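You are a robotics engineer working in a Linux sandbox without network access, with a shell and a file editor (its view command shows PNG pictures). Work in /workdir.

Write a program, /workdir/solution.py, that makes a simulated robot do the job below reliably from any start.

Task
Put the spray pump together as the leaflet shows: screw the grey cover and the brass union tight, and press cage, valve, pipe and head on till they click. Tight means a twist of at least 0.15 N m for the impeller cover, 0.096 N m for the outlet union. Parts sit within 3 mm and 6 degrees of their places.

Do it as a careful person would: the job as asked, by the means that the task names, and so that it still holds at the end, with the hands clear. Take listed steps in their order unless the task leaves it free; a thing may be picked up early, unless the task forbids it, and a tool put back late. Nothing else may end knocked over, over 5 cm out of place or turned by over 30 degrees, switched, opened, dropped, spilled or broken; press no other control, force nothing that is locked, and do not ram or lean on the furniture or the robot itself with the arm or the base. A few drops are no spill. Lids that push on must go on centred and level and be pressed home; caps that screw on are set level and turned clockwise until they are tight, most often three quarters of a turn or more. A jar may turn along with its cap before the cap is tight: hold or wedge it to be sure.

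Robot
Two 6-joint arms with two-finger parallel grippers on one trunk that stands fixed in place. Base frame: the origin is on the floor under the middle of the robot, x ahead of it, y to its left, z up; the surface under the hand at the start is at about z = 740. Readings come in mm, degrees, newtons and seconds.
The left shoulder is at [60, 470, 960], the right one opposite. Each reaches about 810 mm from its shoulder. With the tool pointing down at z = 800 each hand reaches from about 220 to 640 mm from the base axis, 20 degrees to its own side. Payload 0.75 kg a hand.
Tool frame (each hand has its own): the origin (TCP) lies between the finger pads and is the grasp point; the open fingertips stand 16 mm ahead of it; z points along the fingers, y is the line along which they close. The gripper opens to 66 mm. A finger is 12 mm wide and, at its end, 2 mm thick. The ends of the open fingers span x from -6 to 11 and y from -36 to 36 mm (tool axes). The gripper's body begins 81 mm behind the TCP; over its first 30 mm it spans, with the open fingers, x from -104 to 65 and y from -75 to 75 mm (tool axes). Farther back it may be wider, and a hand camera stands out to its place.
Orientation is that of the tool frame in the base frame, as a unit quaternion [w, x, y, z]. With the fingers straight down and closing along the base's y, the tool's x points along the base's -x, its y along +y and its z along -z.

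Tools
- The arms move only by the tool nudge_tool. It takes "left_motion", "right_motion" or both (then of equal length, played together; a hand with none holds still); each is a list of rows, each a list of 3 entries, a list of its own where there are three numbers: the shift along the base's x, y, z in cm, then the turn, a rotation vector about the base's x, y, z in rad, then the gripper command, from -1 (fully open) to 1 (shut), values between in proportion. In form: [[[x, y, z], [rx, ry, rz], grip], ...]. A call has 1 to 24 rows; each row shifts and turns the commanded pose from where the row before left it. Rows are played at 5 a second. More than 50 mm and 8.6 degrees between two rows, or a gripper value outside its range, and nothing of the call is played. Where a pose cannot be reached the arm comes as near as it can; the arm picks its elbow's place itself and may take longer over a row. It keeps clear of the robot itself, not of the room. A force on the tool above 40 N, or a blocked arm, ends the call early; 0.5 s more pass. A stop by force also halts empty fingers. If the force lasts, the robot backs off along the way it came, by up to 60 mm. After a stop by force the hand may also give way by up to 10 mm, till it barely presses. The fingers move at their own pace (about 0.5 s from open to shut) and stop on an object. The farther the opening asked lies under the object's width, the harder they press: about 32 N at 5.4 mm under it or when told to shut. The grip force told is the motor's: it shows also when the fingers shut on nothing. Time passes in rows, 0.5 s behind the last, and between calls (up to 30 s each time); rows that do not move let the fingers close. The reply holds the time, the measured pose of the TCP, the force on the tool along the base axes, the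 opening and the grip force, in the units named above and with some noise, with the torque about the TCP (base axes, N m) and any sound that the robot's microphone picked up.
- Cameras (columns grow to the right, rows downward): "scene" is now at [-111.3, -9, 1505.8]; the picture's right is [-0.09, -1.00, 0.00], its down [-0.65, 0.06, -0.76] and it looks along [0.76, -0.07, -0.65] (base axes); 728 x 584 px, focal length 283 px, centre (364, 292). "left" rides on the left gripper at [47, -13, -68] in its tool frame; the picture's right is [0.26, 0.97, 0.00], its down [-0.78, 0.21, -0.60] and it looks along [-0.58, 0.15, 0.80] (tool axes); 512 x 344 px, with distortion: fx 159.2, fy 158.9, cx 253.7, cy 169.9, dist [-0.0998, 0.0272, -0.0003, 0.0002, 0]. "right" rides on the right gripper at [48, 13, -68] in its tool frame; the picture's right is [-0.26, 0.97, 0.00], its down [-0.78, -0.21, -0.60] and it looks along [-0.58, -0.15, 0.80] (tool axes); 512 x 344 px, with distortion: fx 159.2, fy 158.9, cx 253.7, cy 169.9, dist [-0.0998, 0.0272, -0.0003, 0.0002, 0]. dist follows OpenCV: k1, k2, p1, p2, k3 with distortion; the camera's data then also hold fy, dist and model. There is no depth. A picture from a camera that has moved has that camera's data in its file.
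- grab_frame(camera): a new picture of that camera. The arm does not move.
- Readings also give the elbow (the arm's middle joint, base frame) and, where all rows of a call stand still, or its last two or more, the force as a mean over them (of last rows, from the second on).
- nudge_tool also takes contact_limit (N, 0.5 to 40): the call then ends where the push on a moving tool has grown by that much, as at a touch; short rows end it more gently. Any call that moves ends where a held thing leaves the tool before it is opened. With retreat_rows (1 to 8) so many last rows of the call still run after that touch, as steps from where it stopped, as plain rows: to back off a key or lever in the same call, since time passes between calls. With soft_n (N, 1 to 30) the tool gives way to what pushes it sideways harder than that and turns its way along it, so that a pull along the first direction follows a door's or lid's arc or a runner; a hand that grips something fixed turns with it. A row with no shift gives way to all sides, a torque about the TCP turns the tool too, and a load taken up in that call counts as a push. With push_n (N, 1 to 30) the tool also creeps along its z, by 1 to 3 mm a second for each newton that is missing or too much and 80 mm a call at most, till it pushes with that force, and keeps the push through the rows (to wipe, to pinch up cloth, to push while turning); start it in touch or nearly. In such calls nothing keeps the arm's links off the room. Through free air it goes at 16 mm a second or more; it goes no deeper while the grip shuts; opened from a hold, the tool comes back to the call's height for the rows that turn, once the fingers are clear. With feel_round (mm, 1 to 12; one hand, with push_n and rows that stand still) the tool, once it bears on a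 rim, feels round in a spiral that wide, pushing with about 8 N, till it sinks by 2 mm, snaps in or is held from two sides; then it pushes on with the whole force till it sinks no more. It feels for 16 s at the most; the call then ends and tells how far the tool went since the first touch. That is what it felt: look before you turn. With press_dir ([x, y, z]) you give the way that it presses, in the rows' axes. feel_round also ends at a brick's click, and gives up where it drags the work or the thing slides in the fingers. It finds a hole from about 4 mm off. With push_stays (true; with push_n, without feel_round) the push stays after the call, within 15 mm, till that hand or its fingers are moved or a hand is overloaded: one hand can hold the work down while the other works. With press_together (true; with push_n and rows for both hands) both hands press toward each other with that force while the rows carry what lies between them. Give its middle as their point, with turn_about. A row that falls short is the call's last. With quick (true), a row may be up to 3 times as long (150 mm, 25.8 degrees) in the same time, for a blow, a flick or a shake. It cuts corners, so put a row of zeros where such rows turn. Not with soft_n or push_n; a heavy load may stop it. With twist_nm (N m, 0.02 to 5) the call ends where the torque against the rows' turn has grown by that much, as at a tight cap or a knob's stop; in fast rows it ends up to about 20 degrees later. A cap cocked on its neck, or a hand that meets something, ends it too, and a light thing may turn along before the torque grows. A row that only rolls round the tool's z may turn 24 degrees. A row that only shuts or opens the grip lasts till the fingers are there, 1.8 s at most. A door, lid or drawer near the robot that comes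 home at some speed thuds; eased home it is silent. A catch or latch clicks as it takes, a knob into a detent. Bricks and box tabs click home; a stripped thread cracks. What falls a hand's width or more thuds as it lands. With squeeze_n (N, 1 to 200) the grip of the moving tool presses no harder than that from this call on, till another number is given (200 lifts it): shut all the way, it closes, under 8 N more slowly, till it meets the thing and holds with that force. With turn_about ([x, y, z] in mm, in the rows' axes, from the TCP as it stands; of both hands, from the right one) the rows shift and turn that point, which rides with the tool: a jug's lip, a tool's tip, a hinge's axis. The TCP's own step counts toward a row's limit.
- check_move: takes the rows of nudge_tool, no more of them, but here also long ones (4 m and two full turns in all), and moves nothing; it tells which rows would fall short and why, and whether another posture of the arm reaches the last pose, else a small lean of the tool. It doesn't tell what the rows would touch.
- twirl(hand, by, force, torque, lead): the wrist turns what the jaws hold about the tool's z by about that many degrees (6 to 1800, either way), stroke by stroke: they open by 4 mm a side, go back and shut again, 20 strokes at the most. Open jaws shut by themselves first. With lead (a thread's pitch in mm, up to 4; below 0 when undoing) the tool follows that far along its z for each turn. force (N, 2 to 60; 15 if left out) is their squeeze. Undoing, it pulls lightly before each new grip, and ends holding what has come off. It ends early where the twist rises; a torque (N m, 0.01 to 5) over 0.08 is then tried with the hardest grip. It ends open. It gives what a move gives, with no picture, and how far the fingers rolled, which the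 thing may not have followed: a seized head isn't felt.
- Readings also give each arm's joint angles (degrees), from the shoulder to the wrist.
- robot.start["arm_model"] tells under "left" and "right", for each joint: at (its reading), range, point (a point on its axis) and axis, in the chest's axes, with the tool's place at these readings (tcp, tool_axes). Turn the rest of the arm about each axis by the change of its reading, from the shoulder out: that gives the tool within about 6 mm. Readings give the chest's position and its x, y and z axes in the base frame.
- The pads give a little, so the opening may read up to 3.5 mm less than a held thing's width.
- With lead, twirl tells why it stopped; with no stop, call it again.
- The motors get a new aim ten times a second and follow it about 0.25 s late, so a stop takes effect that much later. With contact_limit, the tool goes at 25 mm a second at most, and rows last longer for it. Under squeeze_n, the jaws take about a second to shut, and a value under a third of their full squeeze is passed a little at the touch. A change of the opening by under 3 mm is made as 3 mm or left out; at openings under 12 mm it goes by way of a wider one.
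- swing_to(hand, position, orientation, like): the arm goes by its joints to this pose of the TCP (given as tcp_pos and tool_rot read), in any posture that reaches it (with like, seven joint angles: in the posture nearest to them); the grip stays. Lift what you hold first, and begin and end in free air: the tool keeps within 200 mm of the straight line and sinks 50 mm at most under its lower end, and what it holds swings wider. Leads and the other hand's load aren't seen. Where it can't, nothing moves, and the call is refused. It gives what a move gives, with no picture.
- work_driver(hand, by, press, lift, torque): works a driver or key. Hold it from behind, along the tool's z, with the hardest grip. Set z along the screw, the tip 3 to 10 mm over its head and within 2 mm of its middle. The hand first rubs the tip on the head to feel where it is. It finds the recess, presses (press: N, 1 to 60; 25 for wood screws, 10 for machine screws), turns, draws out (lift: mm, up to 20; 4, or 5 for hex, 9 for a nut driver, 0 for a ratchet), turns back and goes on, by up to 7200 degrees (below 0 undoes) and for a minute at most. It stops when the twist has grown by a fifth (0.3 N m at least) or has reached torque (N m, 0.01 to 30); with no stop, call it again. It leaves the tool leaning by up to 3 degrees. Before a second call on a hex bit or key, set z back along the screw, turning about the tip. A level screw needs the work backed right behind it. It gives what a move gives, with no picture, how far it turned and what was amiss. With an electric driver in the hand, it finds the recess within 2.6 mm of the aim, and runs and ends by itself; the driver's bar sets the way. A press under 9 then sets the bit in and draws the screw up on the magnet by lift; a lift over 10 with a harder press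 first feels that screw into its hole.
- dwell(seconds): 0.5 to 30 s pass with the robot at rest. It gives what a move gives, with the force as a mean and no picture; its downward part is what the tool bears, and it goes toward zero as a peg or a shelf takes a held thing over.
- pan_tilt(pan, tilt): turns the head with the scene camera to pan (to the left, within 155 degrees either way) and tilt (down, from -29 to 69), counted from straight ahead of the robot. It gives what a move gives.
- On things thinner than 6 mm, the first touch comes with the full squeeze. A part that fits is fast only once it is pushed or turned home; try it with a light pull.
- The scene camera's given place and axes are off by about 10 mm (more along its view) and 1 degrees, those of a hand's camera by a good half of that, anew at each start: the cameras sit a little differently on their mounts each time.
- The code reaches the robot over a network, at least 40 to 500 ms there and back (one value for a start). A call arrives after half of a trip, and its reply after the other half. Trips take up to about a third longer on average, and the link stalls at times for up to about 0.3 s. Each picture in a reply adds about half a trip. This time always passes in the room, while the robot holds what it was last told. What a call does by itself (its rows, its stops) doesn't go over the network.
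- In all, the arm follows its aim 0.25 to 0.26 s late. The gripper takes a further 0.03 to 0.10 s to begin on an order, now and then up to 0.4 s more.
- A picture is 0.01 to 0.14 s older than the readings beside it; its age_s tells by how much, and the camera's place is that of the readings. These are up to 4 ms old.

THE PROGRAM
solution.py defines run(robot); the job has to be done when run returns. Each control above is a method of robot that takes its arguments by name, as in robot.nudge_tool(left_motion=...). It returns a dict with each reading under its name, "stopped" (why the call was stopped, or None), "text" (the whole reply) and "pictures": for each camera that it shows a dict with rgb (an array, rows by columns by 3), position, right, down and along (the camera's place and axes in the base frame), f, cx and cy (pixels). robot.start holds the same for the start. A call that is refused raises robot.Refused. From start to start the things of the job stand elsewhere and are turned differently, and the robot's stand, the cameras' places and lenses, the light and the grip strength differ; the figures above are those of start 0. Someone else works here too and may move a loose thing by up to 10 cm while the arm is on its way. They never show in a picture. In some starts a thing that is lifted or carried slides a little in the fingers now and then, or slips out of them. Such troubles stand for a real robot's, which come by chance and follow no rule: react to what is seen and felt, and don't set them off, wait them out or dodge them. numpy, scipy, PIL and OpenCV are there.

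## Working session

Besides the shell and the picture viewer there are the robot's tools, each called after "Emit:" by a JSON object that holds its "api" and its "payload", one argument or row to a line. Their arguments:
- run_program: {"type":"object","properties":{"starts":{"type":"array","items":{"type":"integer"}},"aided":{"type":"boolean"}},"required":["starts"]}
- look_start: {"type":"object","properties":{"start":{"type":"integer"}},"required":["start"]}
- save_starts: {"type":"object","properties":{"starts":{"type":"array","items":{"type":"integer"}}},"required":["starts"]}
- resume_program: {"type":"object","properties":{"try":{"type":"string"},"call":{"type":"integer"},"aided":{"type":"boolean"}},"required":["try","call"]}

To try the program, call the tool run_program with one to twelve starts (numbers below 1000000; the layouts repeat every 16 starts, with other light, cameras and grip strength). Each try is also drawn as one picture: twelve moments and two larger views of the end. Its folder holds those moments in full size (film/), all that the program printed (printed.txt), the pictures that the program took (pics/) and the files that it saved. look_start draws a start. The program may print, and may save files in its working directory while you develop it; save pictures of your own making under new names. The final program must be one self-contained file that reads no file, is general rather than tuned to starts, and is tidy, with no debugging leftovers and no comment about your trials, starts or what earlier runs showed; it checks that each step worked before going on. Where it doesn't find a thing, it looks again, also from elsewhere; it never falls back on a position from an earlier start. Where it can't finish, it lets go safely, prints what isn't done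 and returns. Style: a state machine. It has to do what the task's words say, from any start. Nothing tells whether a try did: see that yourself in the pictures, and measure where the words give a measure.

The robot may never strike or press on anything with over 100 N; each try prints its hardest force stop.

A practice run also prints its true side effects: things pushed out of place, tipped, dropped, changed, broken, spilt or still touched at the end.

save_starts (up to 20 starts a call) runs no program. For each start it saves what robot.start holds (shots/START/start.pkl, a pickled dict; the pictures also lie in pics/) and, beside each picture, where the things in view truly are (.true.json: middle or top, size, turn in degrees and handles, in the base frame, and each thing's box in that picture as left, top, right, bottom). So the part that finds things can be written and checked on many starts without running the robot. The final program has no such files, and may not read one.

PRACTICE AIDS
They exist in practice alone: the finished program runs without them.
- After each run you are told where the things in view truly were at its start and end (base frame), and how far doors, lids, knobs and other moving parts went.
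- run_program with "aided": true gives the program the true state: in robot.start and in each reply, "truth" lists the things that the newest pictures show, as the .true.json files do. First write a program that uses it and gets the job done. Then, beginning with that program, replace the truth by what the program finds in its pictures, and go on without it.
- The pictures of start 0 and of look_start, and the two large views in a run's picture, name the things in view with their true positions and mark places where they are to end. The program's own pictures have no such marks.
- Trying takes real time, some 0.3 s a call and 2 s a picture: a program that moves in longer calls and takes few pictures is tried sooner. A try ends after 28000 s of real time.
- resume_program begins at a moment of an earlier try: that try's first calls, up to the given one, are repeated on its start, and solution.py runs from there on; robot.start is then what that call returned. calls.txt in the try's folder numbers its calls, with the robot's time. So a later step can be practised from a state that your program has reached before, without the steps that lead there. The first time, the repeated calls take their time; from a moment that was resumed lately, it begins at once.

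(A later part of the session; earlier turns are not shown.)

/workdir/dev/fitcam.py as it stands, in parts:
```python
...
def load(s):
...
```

```bash
cd /workdir; cat dev/exp.py; cat solution.py
```

```text
import sys,pickle,os,re; sys.path.insert(0,'/workdir/dev')
from sol import *
from eng import NAMES
np.set_printoptions(precision=1,suppress=True,linewidth=200)
class X:
    def __init__(s,robot):
        s.robot=robot; s.rd=dict(robot.start); st=int(re.search(r'start(\d+)',os.getcwd()).group(1)); cal=pickle.load(open('/workdir/dev/cal.pkl','rb'))
        if 'arm_model' not in robot.start:
            robot.start.update({k:v for k,v in pickle.load(open(f'/workdir/shots/{st}/start.pkl','rb')).items() if k=='arm_model'})
        if 'right_tcp_pos' not in s.rd: s.rd.update(robot.dwell(seconds=.5))
        s.R,s.L=[Arm(robot,h,s.rd) for h in ('right','left')]
        for a in (s.R,s.L):
            a.offset,a.mount=cal[st,a.side]; a.opening=0 if a.read('grip_force')>3 else a.gap
        s.tr={}; s.look()
    def look(s,cam='scene'):
        r=s.robot.grab_frame(camera=cam)
        for t in r.get('truth',[]):
            if t['name'] in NAMES: s.tr[NAMES[t['name']]]=t
    def show(s,a,*names):
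        s.look(a.side)
        for n in names: t=s.tr[n]; print('   ',n,t['centre'],'yaw',t['yaw'],'tilt',t['tilt'],t['foot_top_z'])
    def c(s,n): return np.array(s.tr[n]['centre'])
    def body(s,x,z): t=s.tr['body']; return np.r_[t['centre'][:2],740+z]+rot_z(t['yaw'])[:,0]*x
    def tip(s,a,p,lean=0,head=None,roll=0,depth=0):
        "tool pose whose pad point (3,0,16-depth) is at p"
        R=tool_axes(a.bearing(p) if head is None else head,lean,roll); return pose(R,np.array(p)-R@[3,0,16-depth])
    def over(s,a,T,z=900):
        P=a.pose
        if P[2,3]<z-10: a.line(shifted(P,[0,0,z-P[2,3]]),step=15)
        U=shifted(T,[0,0,max(0,z-T[2,3])]); q=a.joints_for(U); assert q is not None,('reach',a.solve(U))
        a.follow(a.joint_path(q))
    def down(s,a,T,z=900):
        s.over(a,T,z); a.line(shifted(T,[0,0,12]),step=12); a.settle(shifted(T,[0,0,12]),1,2); a.line(T,step=4); a.settle(T,.8,3)
    def st(s,a,tag,T=None):
        print(tag,'tcp',a.pose[:3,3],'' if T is None else a.pose[:3,3]-T[:3,3],'F',np.array(a.read('wrist_force')),'Mz',a.read('moment')[2],'gap',a.gap,a.read('grip_force'),s.extra(),flush=True)
    def extra(s):
        return ' | '.join(l for l in s.rd['text'].split('\n') if not re.match(r'(left|right)[_ ]|time|chest|head pan|truth',l) or 'mean' in l)
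    def park(s,a):
        P=a.pose; a.line(shifted(P,[0,0,max(0,930-P[2,3])]),step=15); a.follow(a.joint_path(a.solve(pose(tool_axes(a.sign*15),[400,-a.sign*380,950]))))
    def raw(s,a,rows,**kw):
        g=1-2*a.opening/66; s.rd.update(s.robot.nudge_tool(**{a.side+'_motion':[[list(np.array(r[0])/10),list(np.radians(r[1])),g] for r in rows]},**kw)); a.lead=np.zeros(6)
    def lower(s,a,T,step=5,tol=1.2,tag='in',verbose=True):
        z=a.pose[2,3]; o=[]; F0=a.read('wrist_force')[2]
        for k in range(30):
            z=max(T[2,3],min(z,a.pose[2,3]+1)-step); W=shifted(T,[0,0,z-T[2,3]]); st=a.inch(W); e=a.pose[:3,3]-W[:3,3]; F=a.read('wrist_force')[2]
            o.append('%.0f%s F%.0f'%(a.pose[2,3],e,F))
            if st or F-F0>5 or a.pose[2,3]<T[2,3]+1: break
            if norm(e[:2])>tol: a.inch(shifted(T,[0,0,a.pose[2,3]-T[2,3]]))
        if verbose: print(tag,*o,st)
    def pick(s,a,n,p,gap,lean=0,depth=3,sq=200,**kw):
        T=s.tip(a,p,lean,depth=depth,**kw); a.opening=gap; s.over(a,T,880); U=shifted(T,[0,0,25]); a.line(U,step=12); a.settle(U,1.2,2); s.lower(a,T,8,1.8,verbose=False); a.settle(T,1,2)
        a.open_to(0,rows=5,squeeze_n=sq); s.st(a,'shut '+n,T); a.line(shifted(a.pose,[0,0,30]),step=6); s.show(a,n)
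        t=s.tr[n]; s.held=inverse(a.pose)@pose(np.eye(3),t['centre']); s.G=inverse(T)@pose(np.eye(3),[*p[:2],0]); print('    held centre in tool',s.held[:3,3])
    def above(s,a,T,z=900):
        s.over(a,T,z); a.line(T,step=10); a.settle(T,.7,4)
    def movebody(s):
        R=s.R; T=s.tip(R,s.body(-21.7,57),32,depth=3); s.down(R,T); R.open_to(0); R.line(shifted(T,[0,0,50]),step=8)
        U=s.tip(R,[370,-10,797],32,head=R.bearing(T[:3,3])-15,depth=3); R.line(shifted(U,[0,0,50])); R.line(shifted(U,[0,0,-1]),step=6); R.open_to(66); s.show(R,'body')
        d=wrap(-90-s.tr['body']['yaw']); T=s.tip(R,s.body(-21.7,57),0,roll=d/2,depth=3); s.down(R,T,850); R.open_to(0)
        U=s.tip(R,[285,22,797],0,roll=-d/2,depth=3); R.line(shifted(T,[0,0,30]),step=8); R.line(shifted(U,[0,0,30]),turn=8); R.line(shifted(U,[0,0,-1]),step=5); R.open_to(66); s.park(R); s.show(R,'body')
import sys; sys.path.insert(0,'/workdir/dev')
from exp import *
def run(robot):
    x=X(robot); R,L=x.R,x.L
    x.park(L); x.park(R); x.look(); x.movebody()
    x.pick(L,'impeller',x.c('impeller')+[0,0,17],36)
    U=x.tip(L,x.body(-21.7,63+42+6),0,depth=3); x.above(L,U); x.show(L,'impeller','body')
    x.lower(L,shifted(U,[0,0,-50])); x.show(L,'impeller','body'); L.open_to(20,rows=3); x.show(L,'impeller'); x.over(L,U); x.show(L,'impeller')
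    x.pick(L,'seal',x.c('seal'),66,depth=2,sq=6)
    U=x.tip(L,x.body(-21.7,63+8),0,depth=2); x.above(L,U); x.show(L,'seal','body')
    x.lower(L,shifted(U,[0,0,-19]),4); x.show(L,'seal','body'); L.open_to(62,rows=3); x.show(L,'seal'); x.over(L,U); x.show(L,'seal','impeller')
    x.pick(L,'cover',x.c('cover')+[0,0,8],40,depth=5)
    U=x.tip(L,x.body(-21.7,63+28+20),0,depth=5,roll=-120); x.above(L,U); x.show(L,'cover','body')
    x.lower(L,shifted(U,[0,0,-32]),4); x.show(L,'cover','body','seal','impeller')
```

```bash
cd /workdir; cat dev/eng.py; cat dev/crops.py; cat dev/mont.py; cat dev/fitcam.py | head -70
```

```text
import numpy as np, cv2, math, pickle
from lib0 import *
def T_(R,p):
    T=np.eye(4); T[:3,:3]=R; T[:3,3]=p; return T
def inv(T): return T_(T[:3,:3].T,-T[:3,:3].T@T[:3,3])
def app(T,P): return P@T[:3,:3].T+T[:3,3]
def tw(x): return T_(cv2.Rodrigues(np.array(x[3:6],float))[0],x[:3])
def untw(T): return np.r_[T[:3,3],lg(T[:3,:3])]
class Solid:
    def __init__(s,prof,x=0,y=0,hx=0,hy=0,n=None,lite=False):
        s.prof=np.array(prof,float); s.c=np.array([x,y,0.]); s.h=np.array([hx,hy])
        s.z0,s.z1,s.r=s.prof[:,1].min(),s.prof[:,1].max(),s.prof[:,0].max()
        if not lite:
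            pr=np.vstack([s.prof*[1,1]]); g=np.zeros((int((s.z1-s.z0)*4)+9,int(s.r*4)+9),np.uint8)
            pr[pr[:,0]==0,0]=-2
            cv2.fillPoly(g,[np.round((pr-[0,s.z0-1])*4).astype(np.int32)],1)
            s.grid=cv2.erode(g,np.ones((3,3),np.uint8))>0
    def inside(s,P):
        d=np.maximum(np.abs(P[...,:2]-s.c[:2])-s.h,0); r=np.hypot(d[...,0],d[...,1])
        i=np.clip((P[...,2]-s.z0+1)*4+.5,0,s.grid.shape[0]-1).astype(int); j=np.minimum(r*4+.5,s.grid.shape[1]-1).astype(int)
        return s.grid[i,j]
    def ring(s,n):
        a=(np.arange(n)+.5)*2*np.pi/n; N=np.c_[np.cos(a),np.sin(a),0*a]; C=np.sign(N)*[*s.h,0]
        if s.h.any():
            t=np.linspace(-.9,.9,12)[:,None]
            for k in (0,1):
                for sg in (-1,1):
                    e=np.eye(3)[k]*sg; N=np.vstack([N,e+0*t]); C=np.vstack([C,e*s.h[k]+t*np.eye(3)[1-k]*s.h[1-k]])
        return C+s.c,N
    def edges(s,eye):
        "points, tangents, outward dirs, weights (0: not an edge from here)"
        pr=s.prof; d=np.roll(pr,-1,0)-pr; d/=np.linalg.norm(d,axis=1)[:,None]+1e-9; nr=np.c_[d[:,1],-d[:,0]]
        out=[]; Z=np.array([0,0,1.])
        for k,(r,z) in enumerate(pr):
            if r==0: continue
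            C,N=s.ring(16 if r<8 else 24 if r<13 else 44); P=C+N*r+Z*z; V=eye-P; V/=np.linalg.norm(V,axis=1)[:,None]
            vr=(V*N).sum(1); a=nr[k-1,0]*vr+nr[k-1,1]*V[:,2]; b=nr[k,0]*vr+nr[k,1]*V[:,2]
            turn=d[k-1,0]*d[k,1]-d[k-1,1]*d[k,0]
            w=np.where((a*b<0)&(turn>0),1.,np.where((np.minimum(a,b)>.15)&(abs(turn)>.8),.4,0))
            m=nr[k-1]+nr[k]
            out.append((P,np.cross(Z,N),N*m[0]+Z*m[1],w))
        cores=[np.array([i,j,0])*[*s.h,0] for i in (-1,1) for j in (-1,1)] if s.h.any() else [np.zeros(3)]
        for k in range(len(pr)):
            (r0,z0),(r1,z1)=pr[k],pr[(k+1)%len(pr)]
            if z1-z0<2.5 or r0==0: continue
            t=np.linspace(.12,.88,max(2,int((z1-z0)/2.5)))[:,None] if not hasattr(s,'fix') else np.linspace(.12,.88,6)[:,None]
            for c in cores:
                e=eye-c-s.c; D=math.hypot(e[0],e[1])+1e-9; cs=(r0-nr[k,1]/nr[k,0]*(e[2]-z0))/D
                for sg in (-1,1):
                    a=math.atan2(e[1],e[0])+sg*math.acos(np.clip(cs,-1,1)); N=np.array([math.cos(a),math.sin(a),0])
                    ok=abs(cs)<1 and (N*c>=0).all(); A=c+s.c+N*r0+Z*z0; B=c+s.c+N*r1+Z*z1
                    out.append((A+t*(B-A),(B-A)/np.linalg.norm(B-A)+0*t,N+0*t,np.full(len(t),float(ok))))
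        return [np.concatenate(x) for x in zip(*out)]
STEPS=np.r_[.7,1.4,np.arange(2.2,30,1.3),np.arange(31,130,3.)]
def hidden(solids,P,eye,steps=STEPS):
    V=eye-P; V/=np.linalg.norm(V,axis=1)[:,None]; Q=P[:,None]+V[:,None]*steps[:,None]
    return np.any([s.inside(Q).any(1) for s in solids],0)
class View:
    def __init__(s,pic,mask=None):
        s.rgb=pic['rgb']; s.f=np.array([pic['f'],pic.get('fy',pic['f'])]); s.c=np.array([pic['cx'],pic['cy']]); s.k=pic.get('dist',np.zeros(5))
        C=np.array([pic['right'],pic['down'],pic['along']]).T; u,_,vt=np.linalg.svd(C); s.T0=T_(u@vt,pic['position']); s.T=s.T0.copy()
        L=np.log(cv2.GaussianBlur(s.rgb.astype(np.float32),(0,0),.7)+18)
        y=np.sqrt(cv2.GaussianBlur(s.rgb.astype(np.float32),(0,0),.7).mean(2)+18)/5.5
        s.F=np.dstack([y,1.5*(L[...,0]-L[...,1]),1.5*(L[...,2]-L[...,1])]).astype(np.float32)
        s.free=np.ones(s.rgb.shape[:2],np.float32) if mask is None else (~mask).astype(np.float32)
        s.free[:2]=0; s.free[-2:]=0; s.free[:,:2]=0; s.free[:,-2:]=0
    def px(s,Y):
        z=np.maximum(Y[...,2],1e-3); x,y=Y[...,0]/z,Y[...,1]/z; r=np.minimum(x*x+y*y,9); k1,k2,p1,p2,_=s.k; g=1+k1*r+k2*r*r
        return np.stack([x*g+2*p1*x*y+p2*(r+2*x*x),y*g+p1*(r+2*y*y)+2*p2*x*y],-1)*s.f+s.c
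    def dpx(s,Y):
        u=s.px(Y); return u,np.stack([(s.px(Y+e*.01)-u)/.01 for e in np.eye(3)],-1)
    def at(s,img,uv):
        sh=uv.shape[:-1]; m=np.clip(uv,-9,2000).reshape(-1,sh[-1],2).astype(np.float32)
        return cv2.remap(img,m,None,cv2.INTER_LINEAR).reshape(*sh,*img.shape[2:])
def visible(v,M,solids,others=()):
    "M object->camera. returns index of usable edge points, P, uv, normal, J, w"
    eye=inv(M)[:3,3]; P,Tn,O,w=[np.concatenate(x) for x in zip(*[s.edges(eye) for s in solids])]
    Y=app(M,P); i=np.nonzero((w>0)&(Y[:,2]>12))[0]
    if len(i): i=i[v.at(v.free,v.px(Y[i])[None])[0]>.99]
    if len(i): i=i[~hidden(solids,P[i],eye)]
    for Mo,so in others:
        if len(i):
            Io=inv(Mo); Q=app(Io,Y[i]); e=Io[:3,3]; V=e-Q; V/=np.linalg.norm(V,axis=1)[:,None]
            t=((np.array([0,0,25])-Q)*V).sum(1); near=(np.linalg.norm(Q+V*t[:,None]-[0,0,25],axis=1)<80)&(t>-80)
            if near.any():
                S=np.maximum(t[near,None]+np.arange(-70,70,2.5),.7); QQ=Q[near,None]+V[near,None]*S[...,None]
                h=np.zeros(len(i),bool); h[near]=np.any([s.inside(QQ).any(1) for s in so],0); i=i[~h]
    if not len(i): return None
    uv,J=v.dpx(Y[i]); t=np.einsum('nij,nj->ni',J,Tn[i]@M[:3,:3].T); n=np.c_[t[:,1],-t[:,0]]; n/=np.linalg.norm(n,axis=1)[:,None]+1e-9
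    o=np.einsum('nij,nj->ni',J,O[i]@M[:3,:3].T); n*=np.where((o*n).sum(1)<0,-1,1)[:,None]
    return dict(i=i,P=P[i],Y=Y[i],uv=uv,n=n,g=np.einsum('ni,nij->nj',n,J),w=w[i])
def strength(v,uv,n,S):
    Q=uv[:,None]+n[:,None]*S[:,None]; t=np.c_[-n[:,1],n[:,0]][:,None]
    G=sum(v.at(v.F,Q+n[:,None]*.6+t*k)-v.at(v.F,Q-n[:,None]*.6+t*k) for k in (-1,0,1))/3
    return np.linalg.norm(G,axis=2)*(v.at(v.free,Q)>.99)
def match(v,E,reach):
    S=np.arange(-reach-1,reach+1.01,.5); G=strength(v,E['uv'],E['n'],S)
    pk=(G[:,1:-1]>G[:,:-2])&(G[:,1:-1]>=G[:,2:]); sc=pk*np.minimum(G[:,1:-1],.35)**.7*np.exp(-.5*(S[1:-1]/(.6*reach))**2)
    k=sc.argmax(1)+1; r=np.arange(len(k)); a,b,c=G[r,k-1],G[r,k],G[r,k+1]
    off=S[k]+.25*(a-c)/np.minimum(a-2*b+c,-1e-6); q=np.clip((b-.025)/.08,0,1)*(sc.max(1)>0)*((a>0)&(c>0))
    return np.where(q>0,off,0),q
def draw(v,Es,scale=2,col=(0,255,0)):
    im=cv2.resize((255*(v.rgb[:,:,::-1]/255.)**.7).astype(np.uint8),None,fx=scale,fy=scale,interpolation=cv2.INTER_CUBIC)
    for E in Es:
        if E is None: continue
        for u,w in zip(E['uv'],E['w']): cv2.circle(im,tuple(np.round((u+.5)*scale-.5).astype(int)),1,col if w>.9 else (255,0,255),-1)
    return im
D0=dict(
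 body=dict(pz0=4,pz1=10,pr=10,hx=-22,hh=30,hr=10,hz=53,nr=20,nb=16.5,ox=44,orr=12,oz=48,ob=6.5,dw=7,dz=42,nz=63),
 impeller=dict(r0=8,z0=22,r1=15,z1=24,z2=32,r2=4.5),
 seal=dict(r=25.5,b=20.8,h=3.5),blue=dict(r=21,b=9.3,h=14),white=dict(r=21,b=9.3,h=12),
 cover=dict(r=26,z=12,r1=8.5,h=40),cage=dict(r=25,z=30),
 union=dict(r0=6,z0=10,r1=12.7,z1=23,r2=6),valve=dict(r=10.7,z=29,r1=5.3,b0=18,b1=22.5),
 pipe=dict(r=8.5,z=58,r1=4.7),head=dict(r0=8,z0=19,r1=19,z1=28))
def build(name,d,lite=False):
    g=type('d',(),d); S=lambda p,*a:Solid(p,*a,lite=lite)
    if name=='body':
        return [S([(0,g.pz0),(g.pr,g.pz0),(g.pr,g.pz1),(0,g.pz1)],0,0,64-g.pr,36-g.pr),
                S([(0,6.5),(g.hr,6.5),(g.hr,g.hz),(0,g.hz)],g.hx,0,g.hh-g.hr,g.hh-g.hr),
                S([(g.nb,g.hz-3),(g.nr,g.hz-3),(g.nr,g.nz),(g.nb,g.nz)],g.hx),
                S([(g.ob,6.5),(g.orr,6.5),(g.orr,g.oz),(g.ob,g.oz)],g.ox),
                S([(0,6.5),(2,6.5),(2,g.dz),(0,g.dz)],20,0,14,g.dw-2)]
    if name=='impeller': return [S([(0,0),(g.r0,0),(g.r0,g.z0),(g.r1,g.z0),(g.r1,g.z1),(g.r2,g.z2),(g.r2,49),(g.r2-1,50),(0,50)])]
    if name in('seal','blue','white'): return [S([(g.b,0),(g.r,0),(g.r,g.h),(g.b,g.h)])]
    if name=='cover': return [S([(0,0),(g.r,0),(g.r,g.z),(g.r1,g.z),(g.r1,g.h-1.5),(g.r1-1.5,g.h),(0,g.h)])]
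    if name=='cage': return [S([(0,0),(g.r,0),(g.r,g.z),(0,32)])]
    if name=='union': return [S([(0,0),(g.r0-1,0),(g.r0,1),(g.r0,g.z0),(g.r1,g.z0),(g.r1,g.z1),(g.r2,g.z1),(g.r2,32.5),(g.r2-1.2,34),(0,34)])]
    if name=='valve': return [S([(0,0),(g.r,0),(g.r,g.z),(g.r1,g.z),(g.r1,38.5),(g.r1-1.2,40),(0,40)])]
    if name=='pipe': return [S([(0,0),(g.r,0),(g.r,g.z),(g.r1,g.z),(g.r1,66.8),(g.r1-1,68),(0,68)])]
    if name=='head': return [S([(0,0),(g.r0,0),(g.r0,g.z0),(g.r1,g.z0),(g.r1,g.z1),(g.r1-6,30),(0,30)])]
NAMES={'pump body':'body','impeller':'impeller','seal ring':'seal','coarse filter ring':'blue','fine filter ring':'white','impeller cover':'cover','filter cage':'cage','outlet union':'union','check valve':'valve','riser pipe':'pipe','spray head':'head'}
def true_poses(truth):
    out={}
    for t in truth:
        n=NAMES.get(t['name'])
        if n and t['tilt']==0: out[n]=T_(Rz(t['yaw'] if n=='body' else 0),[*t['centre'][:2],t['foot_top_z'][0]-(.3 if n=='seal' else 0)])
    return out
import sys; sys.path.insert(0,'/workdir/dev')
from lib0 import *; from mont import mont; import cv2
def proj(pic,X,C=None,p=None):
    C=np.array([pic['right'],pic['down'],pic['along']]).T if C is None else C; p=pic['position'] if p is None else p
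    Y=(X-p)@C; x,y=Y[...,0]/Y[...,2],Y[...,1]/Y[...,2]; r=x*x+y*y
    k1,k2,p1,p2,_=pic.get('dist',np.zeros(5)); g=1+k1*r+k2*r*r
    return np.stack([pic['f']*(x*g+2*p1*x*y+p2*(r+2*x*x))+pic['cx'],pic.get('fy',pic['f'])*(y*g+p1*(r+2*y*y)+2*p2*x*y)+pic['cy']],-1)
def crop(pic,c,half,n=380,C=None,p=None,grid=True):
    pp=pic['position'] if p is None else p
    d=np.array(c)-pp; D=np.linalg.norm(d); d/=D
    r=np.cross(d,[0,0,1]); r/=np.linalg.norm(r); dn=np.cross(d,r)
    s=np.linspace(-half,half,n); X=c+s[None,:,None]*r+s[:,None,None]*dn
    uv=proj(pic,X,C,p).astype(np.float32)
    im=cv2.remap(pic['rgb'][:,:,::-1].copy(),uv[...,0],uv[...,1],cv2.INTER_CUBIC)
    cv2.putText(im,'el%d D%d'%(math.degrees(math.asin(-d[2])),D),(3,14),0,.5,(0,255,255),1)
    if grid:
        for k in range(-int(half//10),int(half//10)+1):
            u=int((k*10+half)/(2*half)*(n-1)); cv2.line(im,(u,n-8),(u,n),(0,255,0)); cv2.line(im,(0,u),(8,u),(0,255,0))
    return im
if __name__=='__main__':
    ims=[]
    for name,half in eval(sys.argv[1]):
        V=[]
        for s in (3,4,8):
            L=pickle.load(open(f'runs/006_start{s}/log.pkl','rb')); T={t['name']:t for t in L[-1]['truth0']}
            for e in L:
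                if e['tag']==name:
                    c=np.array(T[name]['centre']); d=c-e['pic']['position']; D=np.linalg.norm(d)
                    V.append((math.degrees(math.asin(-d[2]/D)),D,e,c))
        V.sort(key=lambda v:v[0]+v[1]*.3); sel=V[:3]+sorted(V,key=lambda v:-v[0]+v[1]*.3)[:2]
        ims+=[crop(e['pic'],c,half) for _,_,e,c in sel]
    mont(ims,5,'pics/m.png',1,.75)
import sys, cv2, numpy as np
def mont(ims,cols,out,scale=1.0,gamma=1.0):
    ims=[cv2.resize(i,None,fx=scale,fy=scale,interpolation=cv2.INTER_CUBIC) if scale!=1 else i for i in ims]
    h=max(i.shape[0] for i in ims); w=max(i.shape[1] for i in ims); rows=-(-len(ims)//cols)
    M=np.zeros((rows*h,cols*w,3),np.uint8)
    for k,i in enumerate(ims): M[(k//cols)*h:(k//cols)*h+i.shape[0],(k%cols)*w:(k%cols)*w+i.shape[1]]=i
    if gamma!=1: M=(255*(M/255.)**gamma).astype(np.uint8)
    cv2.imwrite(out,M)
if __name__=='__main__':
    cols,scale,gamma=int(sys.argv[1]),float(sys.argv[2]),float(sys.argv[3])
    ims=[]
    for f in sys.argv[4:]:
        i=cv2.imread(f); cv2.putText(i,f.split('/')[-1][:-4],(3,12),0,0.4,(0,255,255),1); ims.append(i)
    mont(ims,cols,'/workdir/pics/m.png',scale,gamma)
import sys; sys.path.insert(0,'/workdir/dev')
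from eng import *; from mont import mont
def load(s):
    L=pickle.load(open(f'/workdir/runs/006_start{s}/log.pkl','rb')); O=true_poses(L[-1]['truth0']); out=[]
    for h in SH:
        E=[e for e in L if e['cam']==h and e['tag']!='gap']
        st=np.array([e['pic']['rgb'].mean(2) for e in E]); m=np.percentile(st,65,axis=0)<72; m[:95]=0
        m=cv2.dilate(cv2.morphologyEx(m.astype(np.uint8),cv2.MORPH_CLOSE,np.ones((9,9))),np.ones((9,9)))>0
        for e in E:
            v=View(e['pic'],m); v.e=e; v.h=h; v.s=s; v.O=O; out.append(v)
    return out
def allE(v,SOL,occl=True):
    W=inv(v.T); M={n:W@T for n,T in v.O.items()}; out={}
    for n in M:
        if np.linalg.norm(M[n][:3,3])>420: continue
        E=visible(v,M[n],SOL[n],[(M[o],SOL[o]) for o in M if o!=n] if occl else [])
        if E is not None: out[n]=E
    return out
def cat(Es): return {k:np.concatenate([E[k] for E in Es.values()]) for k in ('Y','uv','n','g','w')}
def coarse(v,SOL):
    Es=allE(v,SOL,False)
    if not Es: return
    E=cat(Es); k=E['w']>.9; Y,n=E['Y'][k],E['n'][k]
    F=cv2.GaussianBlur(v.F,(0,0),1.3); gx,gy=cv2.Sobel(F,-1,1,0)/4,cv2.Sobel(F,-1,0,1)/4
    A=np.arange(-.13,.131,.012); RS=np.array([rv([a,b,c]) for a in A for b in A for c in (-.05,0,.05)])
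    uv=v.px(np.einsum('rij,nj->rni',RS,Y)); G=np.linalg.norm(v.at(gx,uv)*n[:,:1]+v.at(gy,uv)*n[:,1:],axis=2)*v.at(v.free,uv)
    v.T=v.T@T_(RS[np.minimum(G,.2).sum(1).argmax()].T,[0,0,0])
def fitcam(v,SOL,reaches,prior=None):
    prior=v.T0 if prior is None else prior
    for reach in reaches:
        Es=allE(v,SOL,reach<4)
        if not Es: v.H=np.zeros((6,6)); v.q=0; v.n=0; return
        E=cat(Es); off,q=match(v,E,reach); J=np.c_[E['g'],np.cross(E['Y'],E['g'])]; x=np.zeros(6)
        Pi=np.diag(1/np.array([15,15,15,.08,.08,.08])**2); x0=untw(inv(prior)@v.T)
        for it in range(5):
            r=off-J@x; w=q*E['w']/(1+(r/(.3*reach))**2)**2/ .7**2
            H=J.T@(J*w[:,None]); x=np.linalg.solve(H+Pi,J.T@(w*off)+Pi@x0)
        v.T=v.T@inv(tw(x))
    v.H=H; v.q=(q*E['w']*(abs(r)<.8)).sum()/E['w'].sum(); v.n=len(q)
if __name__=='__main__':
    SOL={n:build(n,d) for n,d in D0.items()}; V=[v for s in (3,4,8) for v in load(s)]
    for v in V: coarse(v,SOL); fitcam(v,SOL,(7,6,5,4,3,2.5,2,2))
    print(np.round([v.q for v in V],2))
    pickle.dump([(v.T,v.H,v.q,v.n) for v in V],open('/workdir/dev/cams.pkl','wb'))
    mont([draw(V[i],allE(V[i],SOL).values())[:400] for i in (0,7,42,48,49,54,90,127)],2,'/workdir/pics/m.png')
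```

View /workdir/start0/pics/000_scene.png

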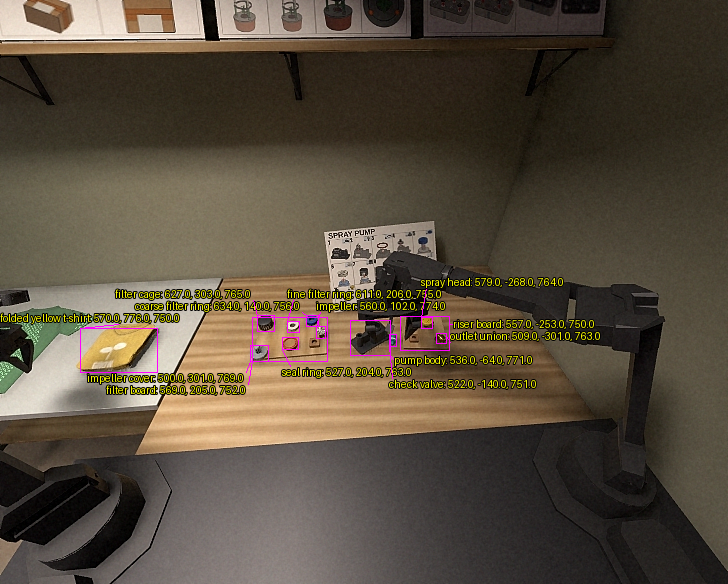

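```bash
cd /workdir; OMP_NUM_THREADS=1 python3 dev/crops.py "[('seal ring',40),('impeller',40),('impeller cover',40),('filter cage',40)]"
```

```text
(no output)
```

View /workdir/pics/m.png

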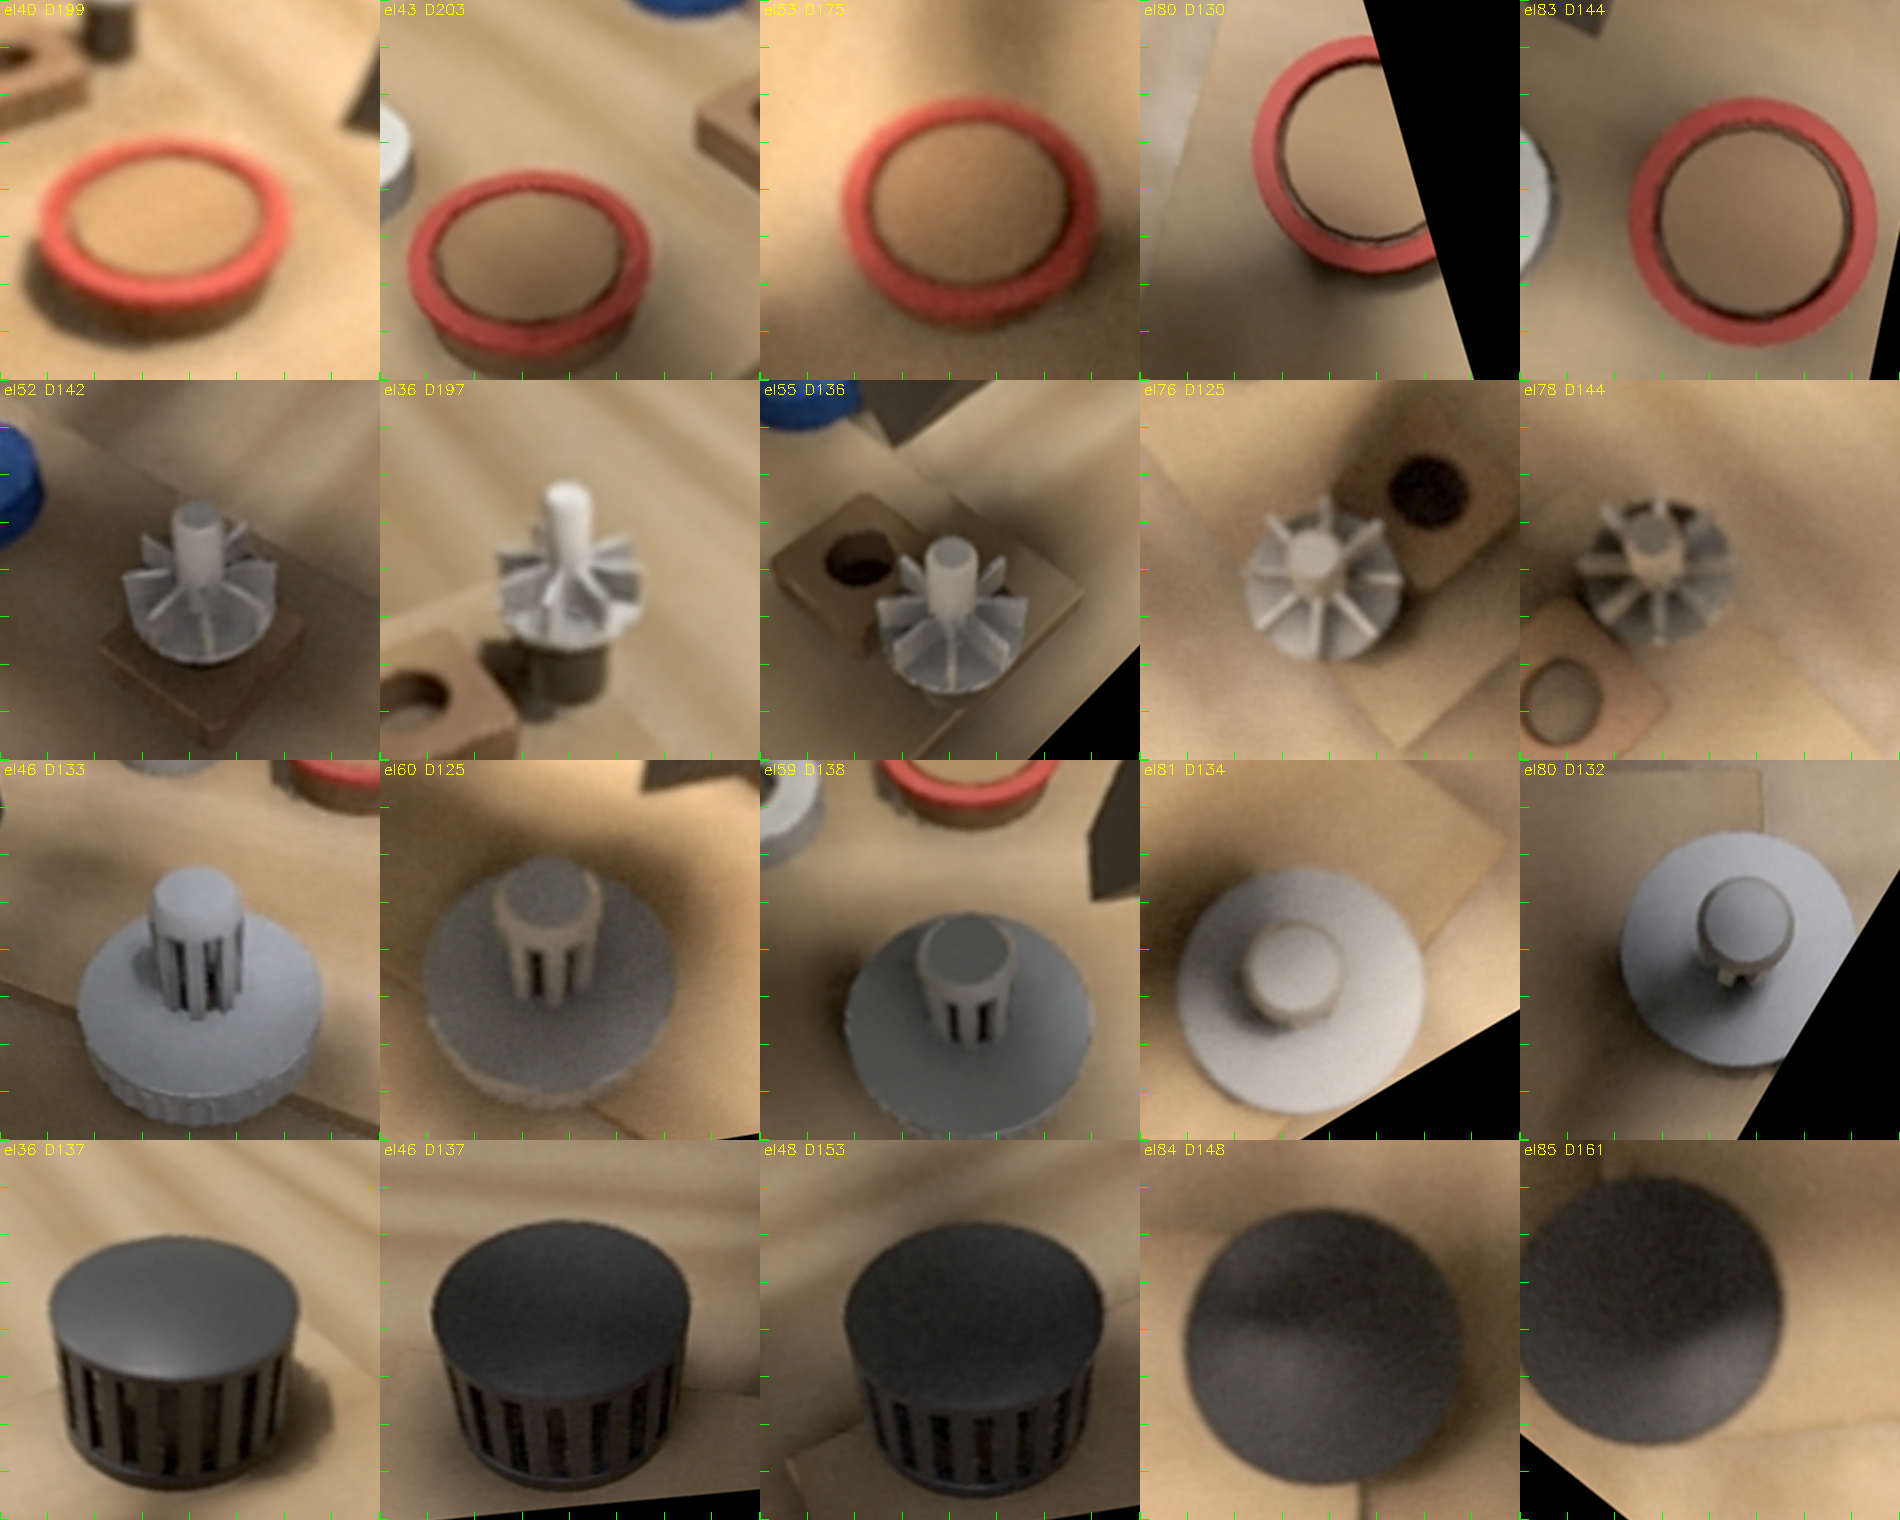

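```bash
cd /workdir; OMP_NUM_THREADS=1 python3 dev/crops.py "[('outlet union',30),('check valve',32),('riser pipe',45),('spray head',32)]"; python3 -c "
import cv2;i=cv2.imread('pics/m.png');cv2.imwrite('pics/m.png',cv2.resize(i,None,fx=.75,fy=.75,interpolation=cv2.INTER_AREA))"
```

```text
(no output)
```

View /workdir/pics/m.png

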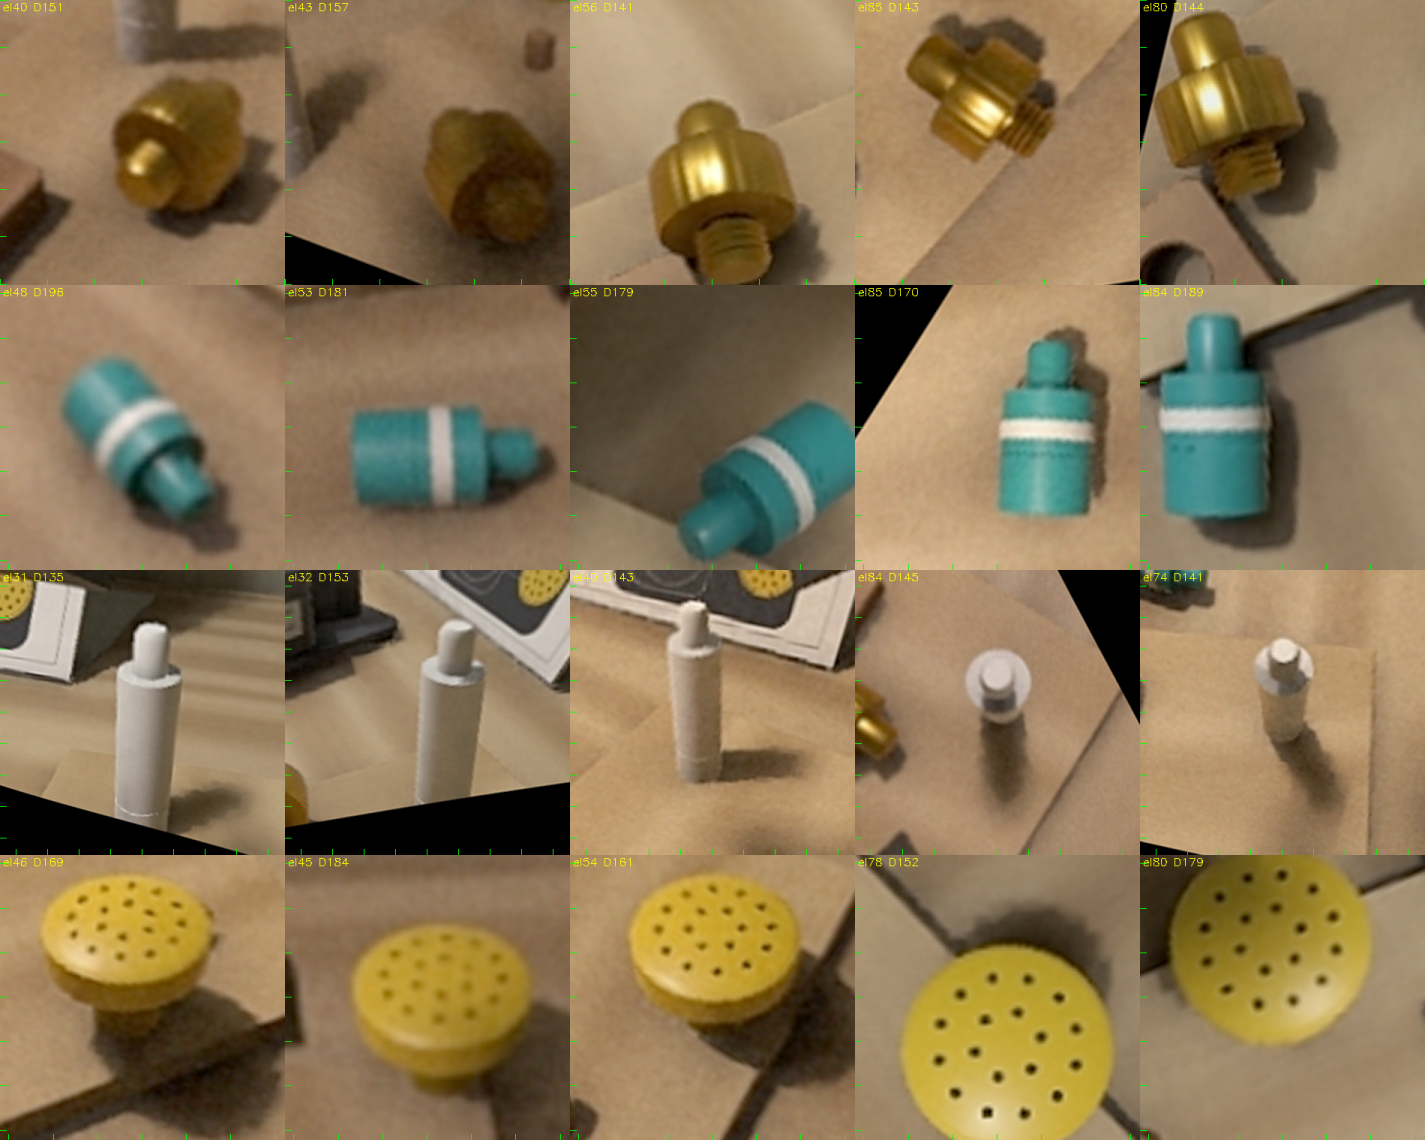

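```bash
cd /workdir; cat dev/refit.py dev/kin.py | cut -c1-260; python3 -c "
import pickle
L=pickle.load(open('runs/006_start3/log.pkl','rb')); e=L[0]; print(len(L),e.keys()); print({k:(v if k!='rgb' else v.shape) for k,v in e['pic'].items()}); print(L[-1]['truth0'][0]); print([x['tag'] for x in L][::4])
d=pickle.load(open('dev/cams5_1.pkl','rb')); print(type(d),len(d))
"
```

```text
import sys; sys.path.insert(0,'/workdir/dev')
from kin import *
def getall(f='cams3'):
    V=[v for s in (3,4,8) for v in load(s)]; C,D,OO,X=pickle.load(open(f'/workdir/dev/{f}.pkl','rb'))
    for v,c in zip(V,C): v.T,v.H,v.q,v.n=c; v.O=OO[v.s]
    list(prep(V)); return V,D,OO,X
if __name__=='__main__':
    V,D,OO,X=getall(); D['body'].update(nz=63,oz=56,ox=42,dz=48); SOL={n:build(n,d) for n,d in D.items()}; rng=np.random.default_rng(0)
    for v in V:
        Tp=predict(v,X[v.s,v.h]); best=None
        for k in range(7):
            v.T=v.T if k==0 else Tp@tw(rng.normal(size=6)*[2,2,3,0,0,0]*(k>1))
            P=v.T.copy()
            if k: coarse(v,SOL)
            fitcam(v,SOL,(6,4,3,2,2) if k else (3,2,2),Tp)
            if best is None or v.q>best[2]: best=(v.T,v.H,v.q,v.n)
            if best[2]>.72: break
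        v.T,v.H,v.q,v.n=best
    print(np.round([v.q for v in V],1).reshape(6,-1))
    pickle.dump(([(v.T,v.H,v.q,v.n) for v in V],D,OO,X),open('/workdir/dev/cams4.pkl','wb'))
    for v in V[:42]+V[126:168]:
        if v.q>.62 and v.n>120:
            Tt=v.T@inv(v.M@tw(X[v.s,v.h][6:12]*[1,1,1,.01745,.01745,.01745])); q=ik(v.h,Tt[:3,3],Tt[:3,:3])
            if q is not None: print(v.s,v.h,v.e['tag'][:6],v.n,v.qr[J6].round(),(q-v.qr)[J6],v.tau[1:],untw(inv(predict(v,X[v.s,v.h]))@v.T)*[1,1,1,57,57,57])
import sys; sys.path.insert(0,'/workdir/dev')
from fitcam import *
from scipy.optimize import least_squares
np.set_printoptions(precision=2,suppress=True,linewidth=200)
def chain(h,q):
    s=SG[h]; A=Rz(s*q[0]); e=SH[h]+A@Ry(q[1]+OFF)@[0,0,L1]; B=A@Ry(q[1]+q[3]); w=e+B@[0,0,L2]
    C=B@Rz(s*q[4]); R=C@Ry(q[5])@Rz(s*q[6])
    ax=np.array([[0,0,s],A[:,1],A[:,1],s*B[:,2],C[:,1],s*R[:,2]]); pt=np.array([SH[h],SH[h],e,w,w,w])
    return ax,pt,e,w,R
def torques(h,q):
    ax,pt,e,w,R=chain(h,q); tcp=w+R[:,2]*L3
    masses=[(2,SH[h]+.7*(e-SH[h]),.79),(3,e+.35*(w-e),.32),(4,e+.85*(w-e),.41),(5,w+R[:,2]*45,.115),(6,tcp+R@[-15,0,-85],.6)]
    return np.array([sum(np.cross(c-pt[j],[0,0,-9.81*m])@ax[j] for k,c,m in masses if k>j)/1000 for j in range(6)])
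J6=[0,1,3,4,5,6]
def prep(V):
    for h in SH:
        W=[v for v in V if v.h==h]; Ms=[inv(T_(q2R(v.e['read'][h+'_tool_rot']),v.e['read'][h+'_tcp_pos']))@v.T0 for v in W]
        M=T_(Rot.from_matrix([m[:3,:3] for m in Ms]).mean().as_matrix(),np.mean([m[:3,3] for m in Ms],0))
        for v in W:
            v.M=M; Tt=v.T0@inv(M); v.qr=ik(h,Tt[:3,3],Tt[:3,:3]); v.tau=torques(h,v.qr)
        yield h,M,np.std([untw(inv(M)@m) for m in Ms],0)
def predict(v,x):
    q=v.qr.copy(); q[J6]+=x[:6]+x[12:18]*v.tau+x[18:24]*np.tanh(v.tau/.05)
    p,R=fk(v.h,q); return T_(R,p)@v.M@tw(x[6:12]*[1,1,1,.01745,.01745,.01745])
SIG=np.r_[[3]*6,[5]*3,[1]*3,[.3,.3,.3,3,3,3],[1]*6]
def wh(v,fl=(1.,.006)):
    C=np.linalg.inv(v.H/6+np.diag([1e-4]*3+[1.]*3))+np.diag([fl[0]**2]*3+[fl[1]**2]*3); return np.linalg.inv(np.linalg.cholesky((C+C.T)/2))
def fitkin(W,x=None,qmin=.6):
    G=[v for v in W if v.q>qmin and v.n>40]; Ls=[wh(v) for v in G]
    def f(x,c):
        r=np.array([L@untw(inv(v.T)@predict(v,x)) for v,L in zip(G,Ls)]); n=np.linalg.norm(r,axis=1,keepdims=True)
        return np.r_[(r*c*np.sqrt(np.log1p((n/c)**2))/(n+1e-9)).ravel(),x/SIG]
    x=np.zeros(len(SIG)) if x is None else x
    for c in (8,3): x=least_squares(f,x,args=(c,)).x
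    return x,np.median(np.linalg.norm(f(x,1e3)[:-len(SIG)].reshape(-1,6),axis=1)),len(G)
if __name__=='__main__':
    SOL={n:build(n,d) for n,d in D0.items()}; V=[v for s in (3,4,8) for v in load(s)]
    for v,c in zip(V,pickle.load(open('/workdir/dev/cams.pkl','rb'))): v.T,v.H,v.q,v.n=c
    for a in prep(V): print(a[0],a[1][:3].round(4).tolist(),a[2])
    for s in (3,4,8):
        for h in SH:
            W=[v for v in V if v.s==s and v.h==h]; x=None
            for it in range(3):
                x,m,n=fitkin(W,x)
                for v in W:
                    old=(v.T,v.H,v.q,v.n); v.T=predict(v,x); fitcam(v,SOL,(5,4,3,2,2),v.T.copy())
                    if old[2]>v.q+.1: v.T,v.H,v.q,v.n=old
            print(s,h,n,'chi %.2f'%m,'q %.2f'%np.mean([v.q for v in W]),'off',x[:6],'mount',x[6:12],'\n      flex',x[12:18],'play',x[18:])
    pickle.dump([(v.T,v.H,v.q,v.n) for v in V],open('/workdir/dev/cams2.pkl','wb'))
95 dict_keys(['cam', 'tag', 'pic', 'truth', 'read', 'cmd'])
{'position': array([ 281.3, -235.6, 1018.1]), 'right': array([ 0.2594,  0.9658, -0.004 ]), 'down': array([ 0.778 , -0.2065,  0.5935]), 'along': array([ 0.5722, -0.1571, -0.8049]), 'f': 159.2, 'cx': 253.7, 'cy': 169.9, 'fy': 158.9, 'dist': array([-0.0998,  0.0272, -0.0003,  0.0002,  0.    ]), 'model': 'radial', 'age_s': 0.015, 'rgb': (344, 512, 3)}
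{'name': 'pump body', 'centre': [593.0, -45.0, 771.0], 'size': [128.0, 72.0, 63.0], 'yaw': 16.0, 'tilt': 0, 'foot_top_z': [740.0, 803.0]}
['gap', 'gap', 'check valve', 'pump body', 'spray head', 'check valve', 'pump body', 'spray head', 'check valve', 'pump body', 'spray head', 'check valve', 'gap', 'pump body', 'fine filter ring', 'impeller', 'impeller cover', 'seal ring', 'filter cage', 'coarse filter ring', 'pump body', 'fine filter ring', 'impeller', 'impeller cover']
<class 'tuple'> 4
```

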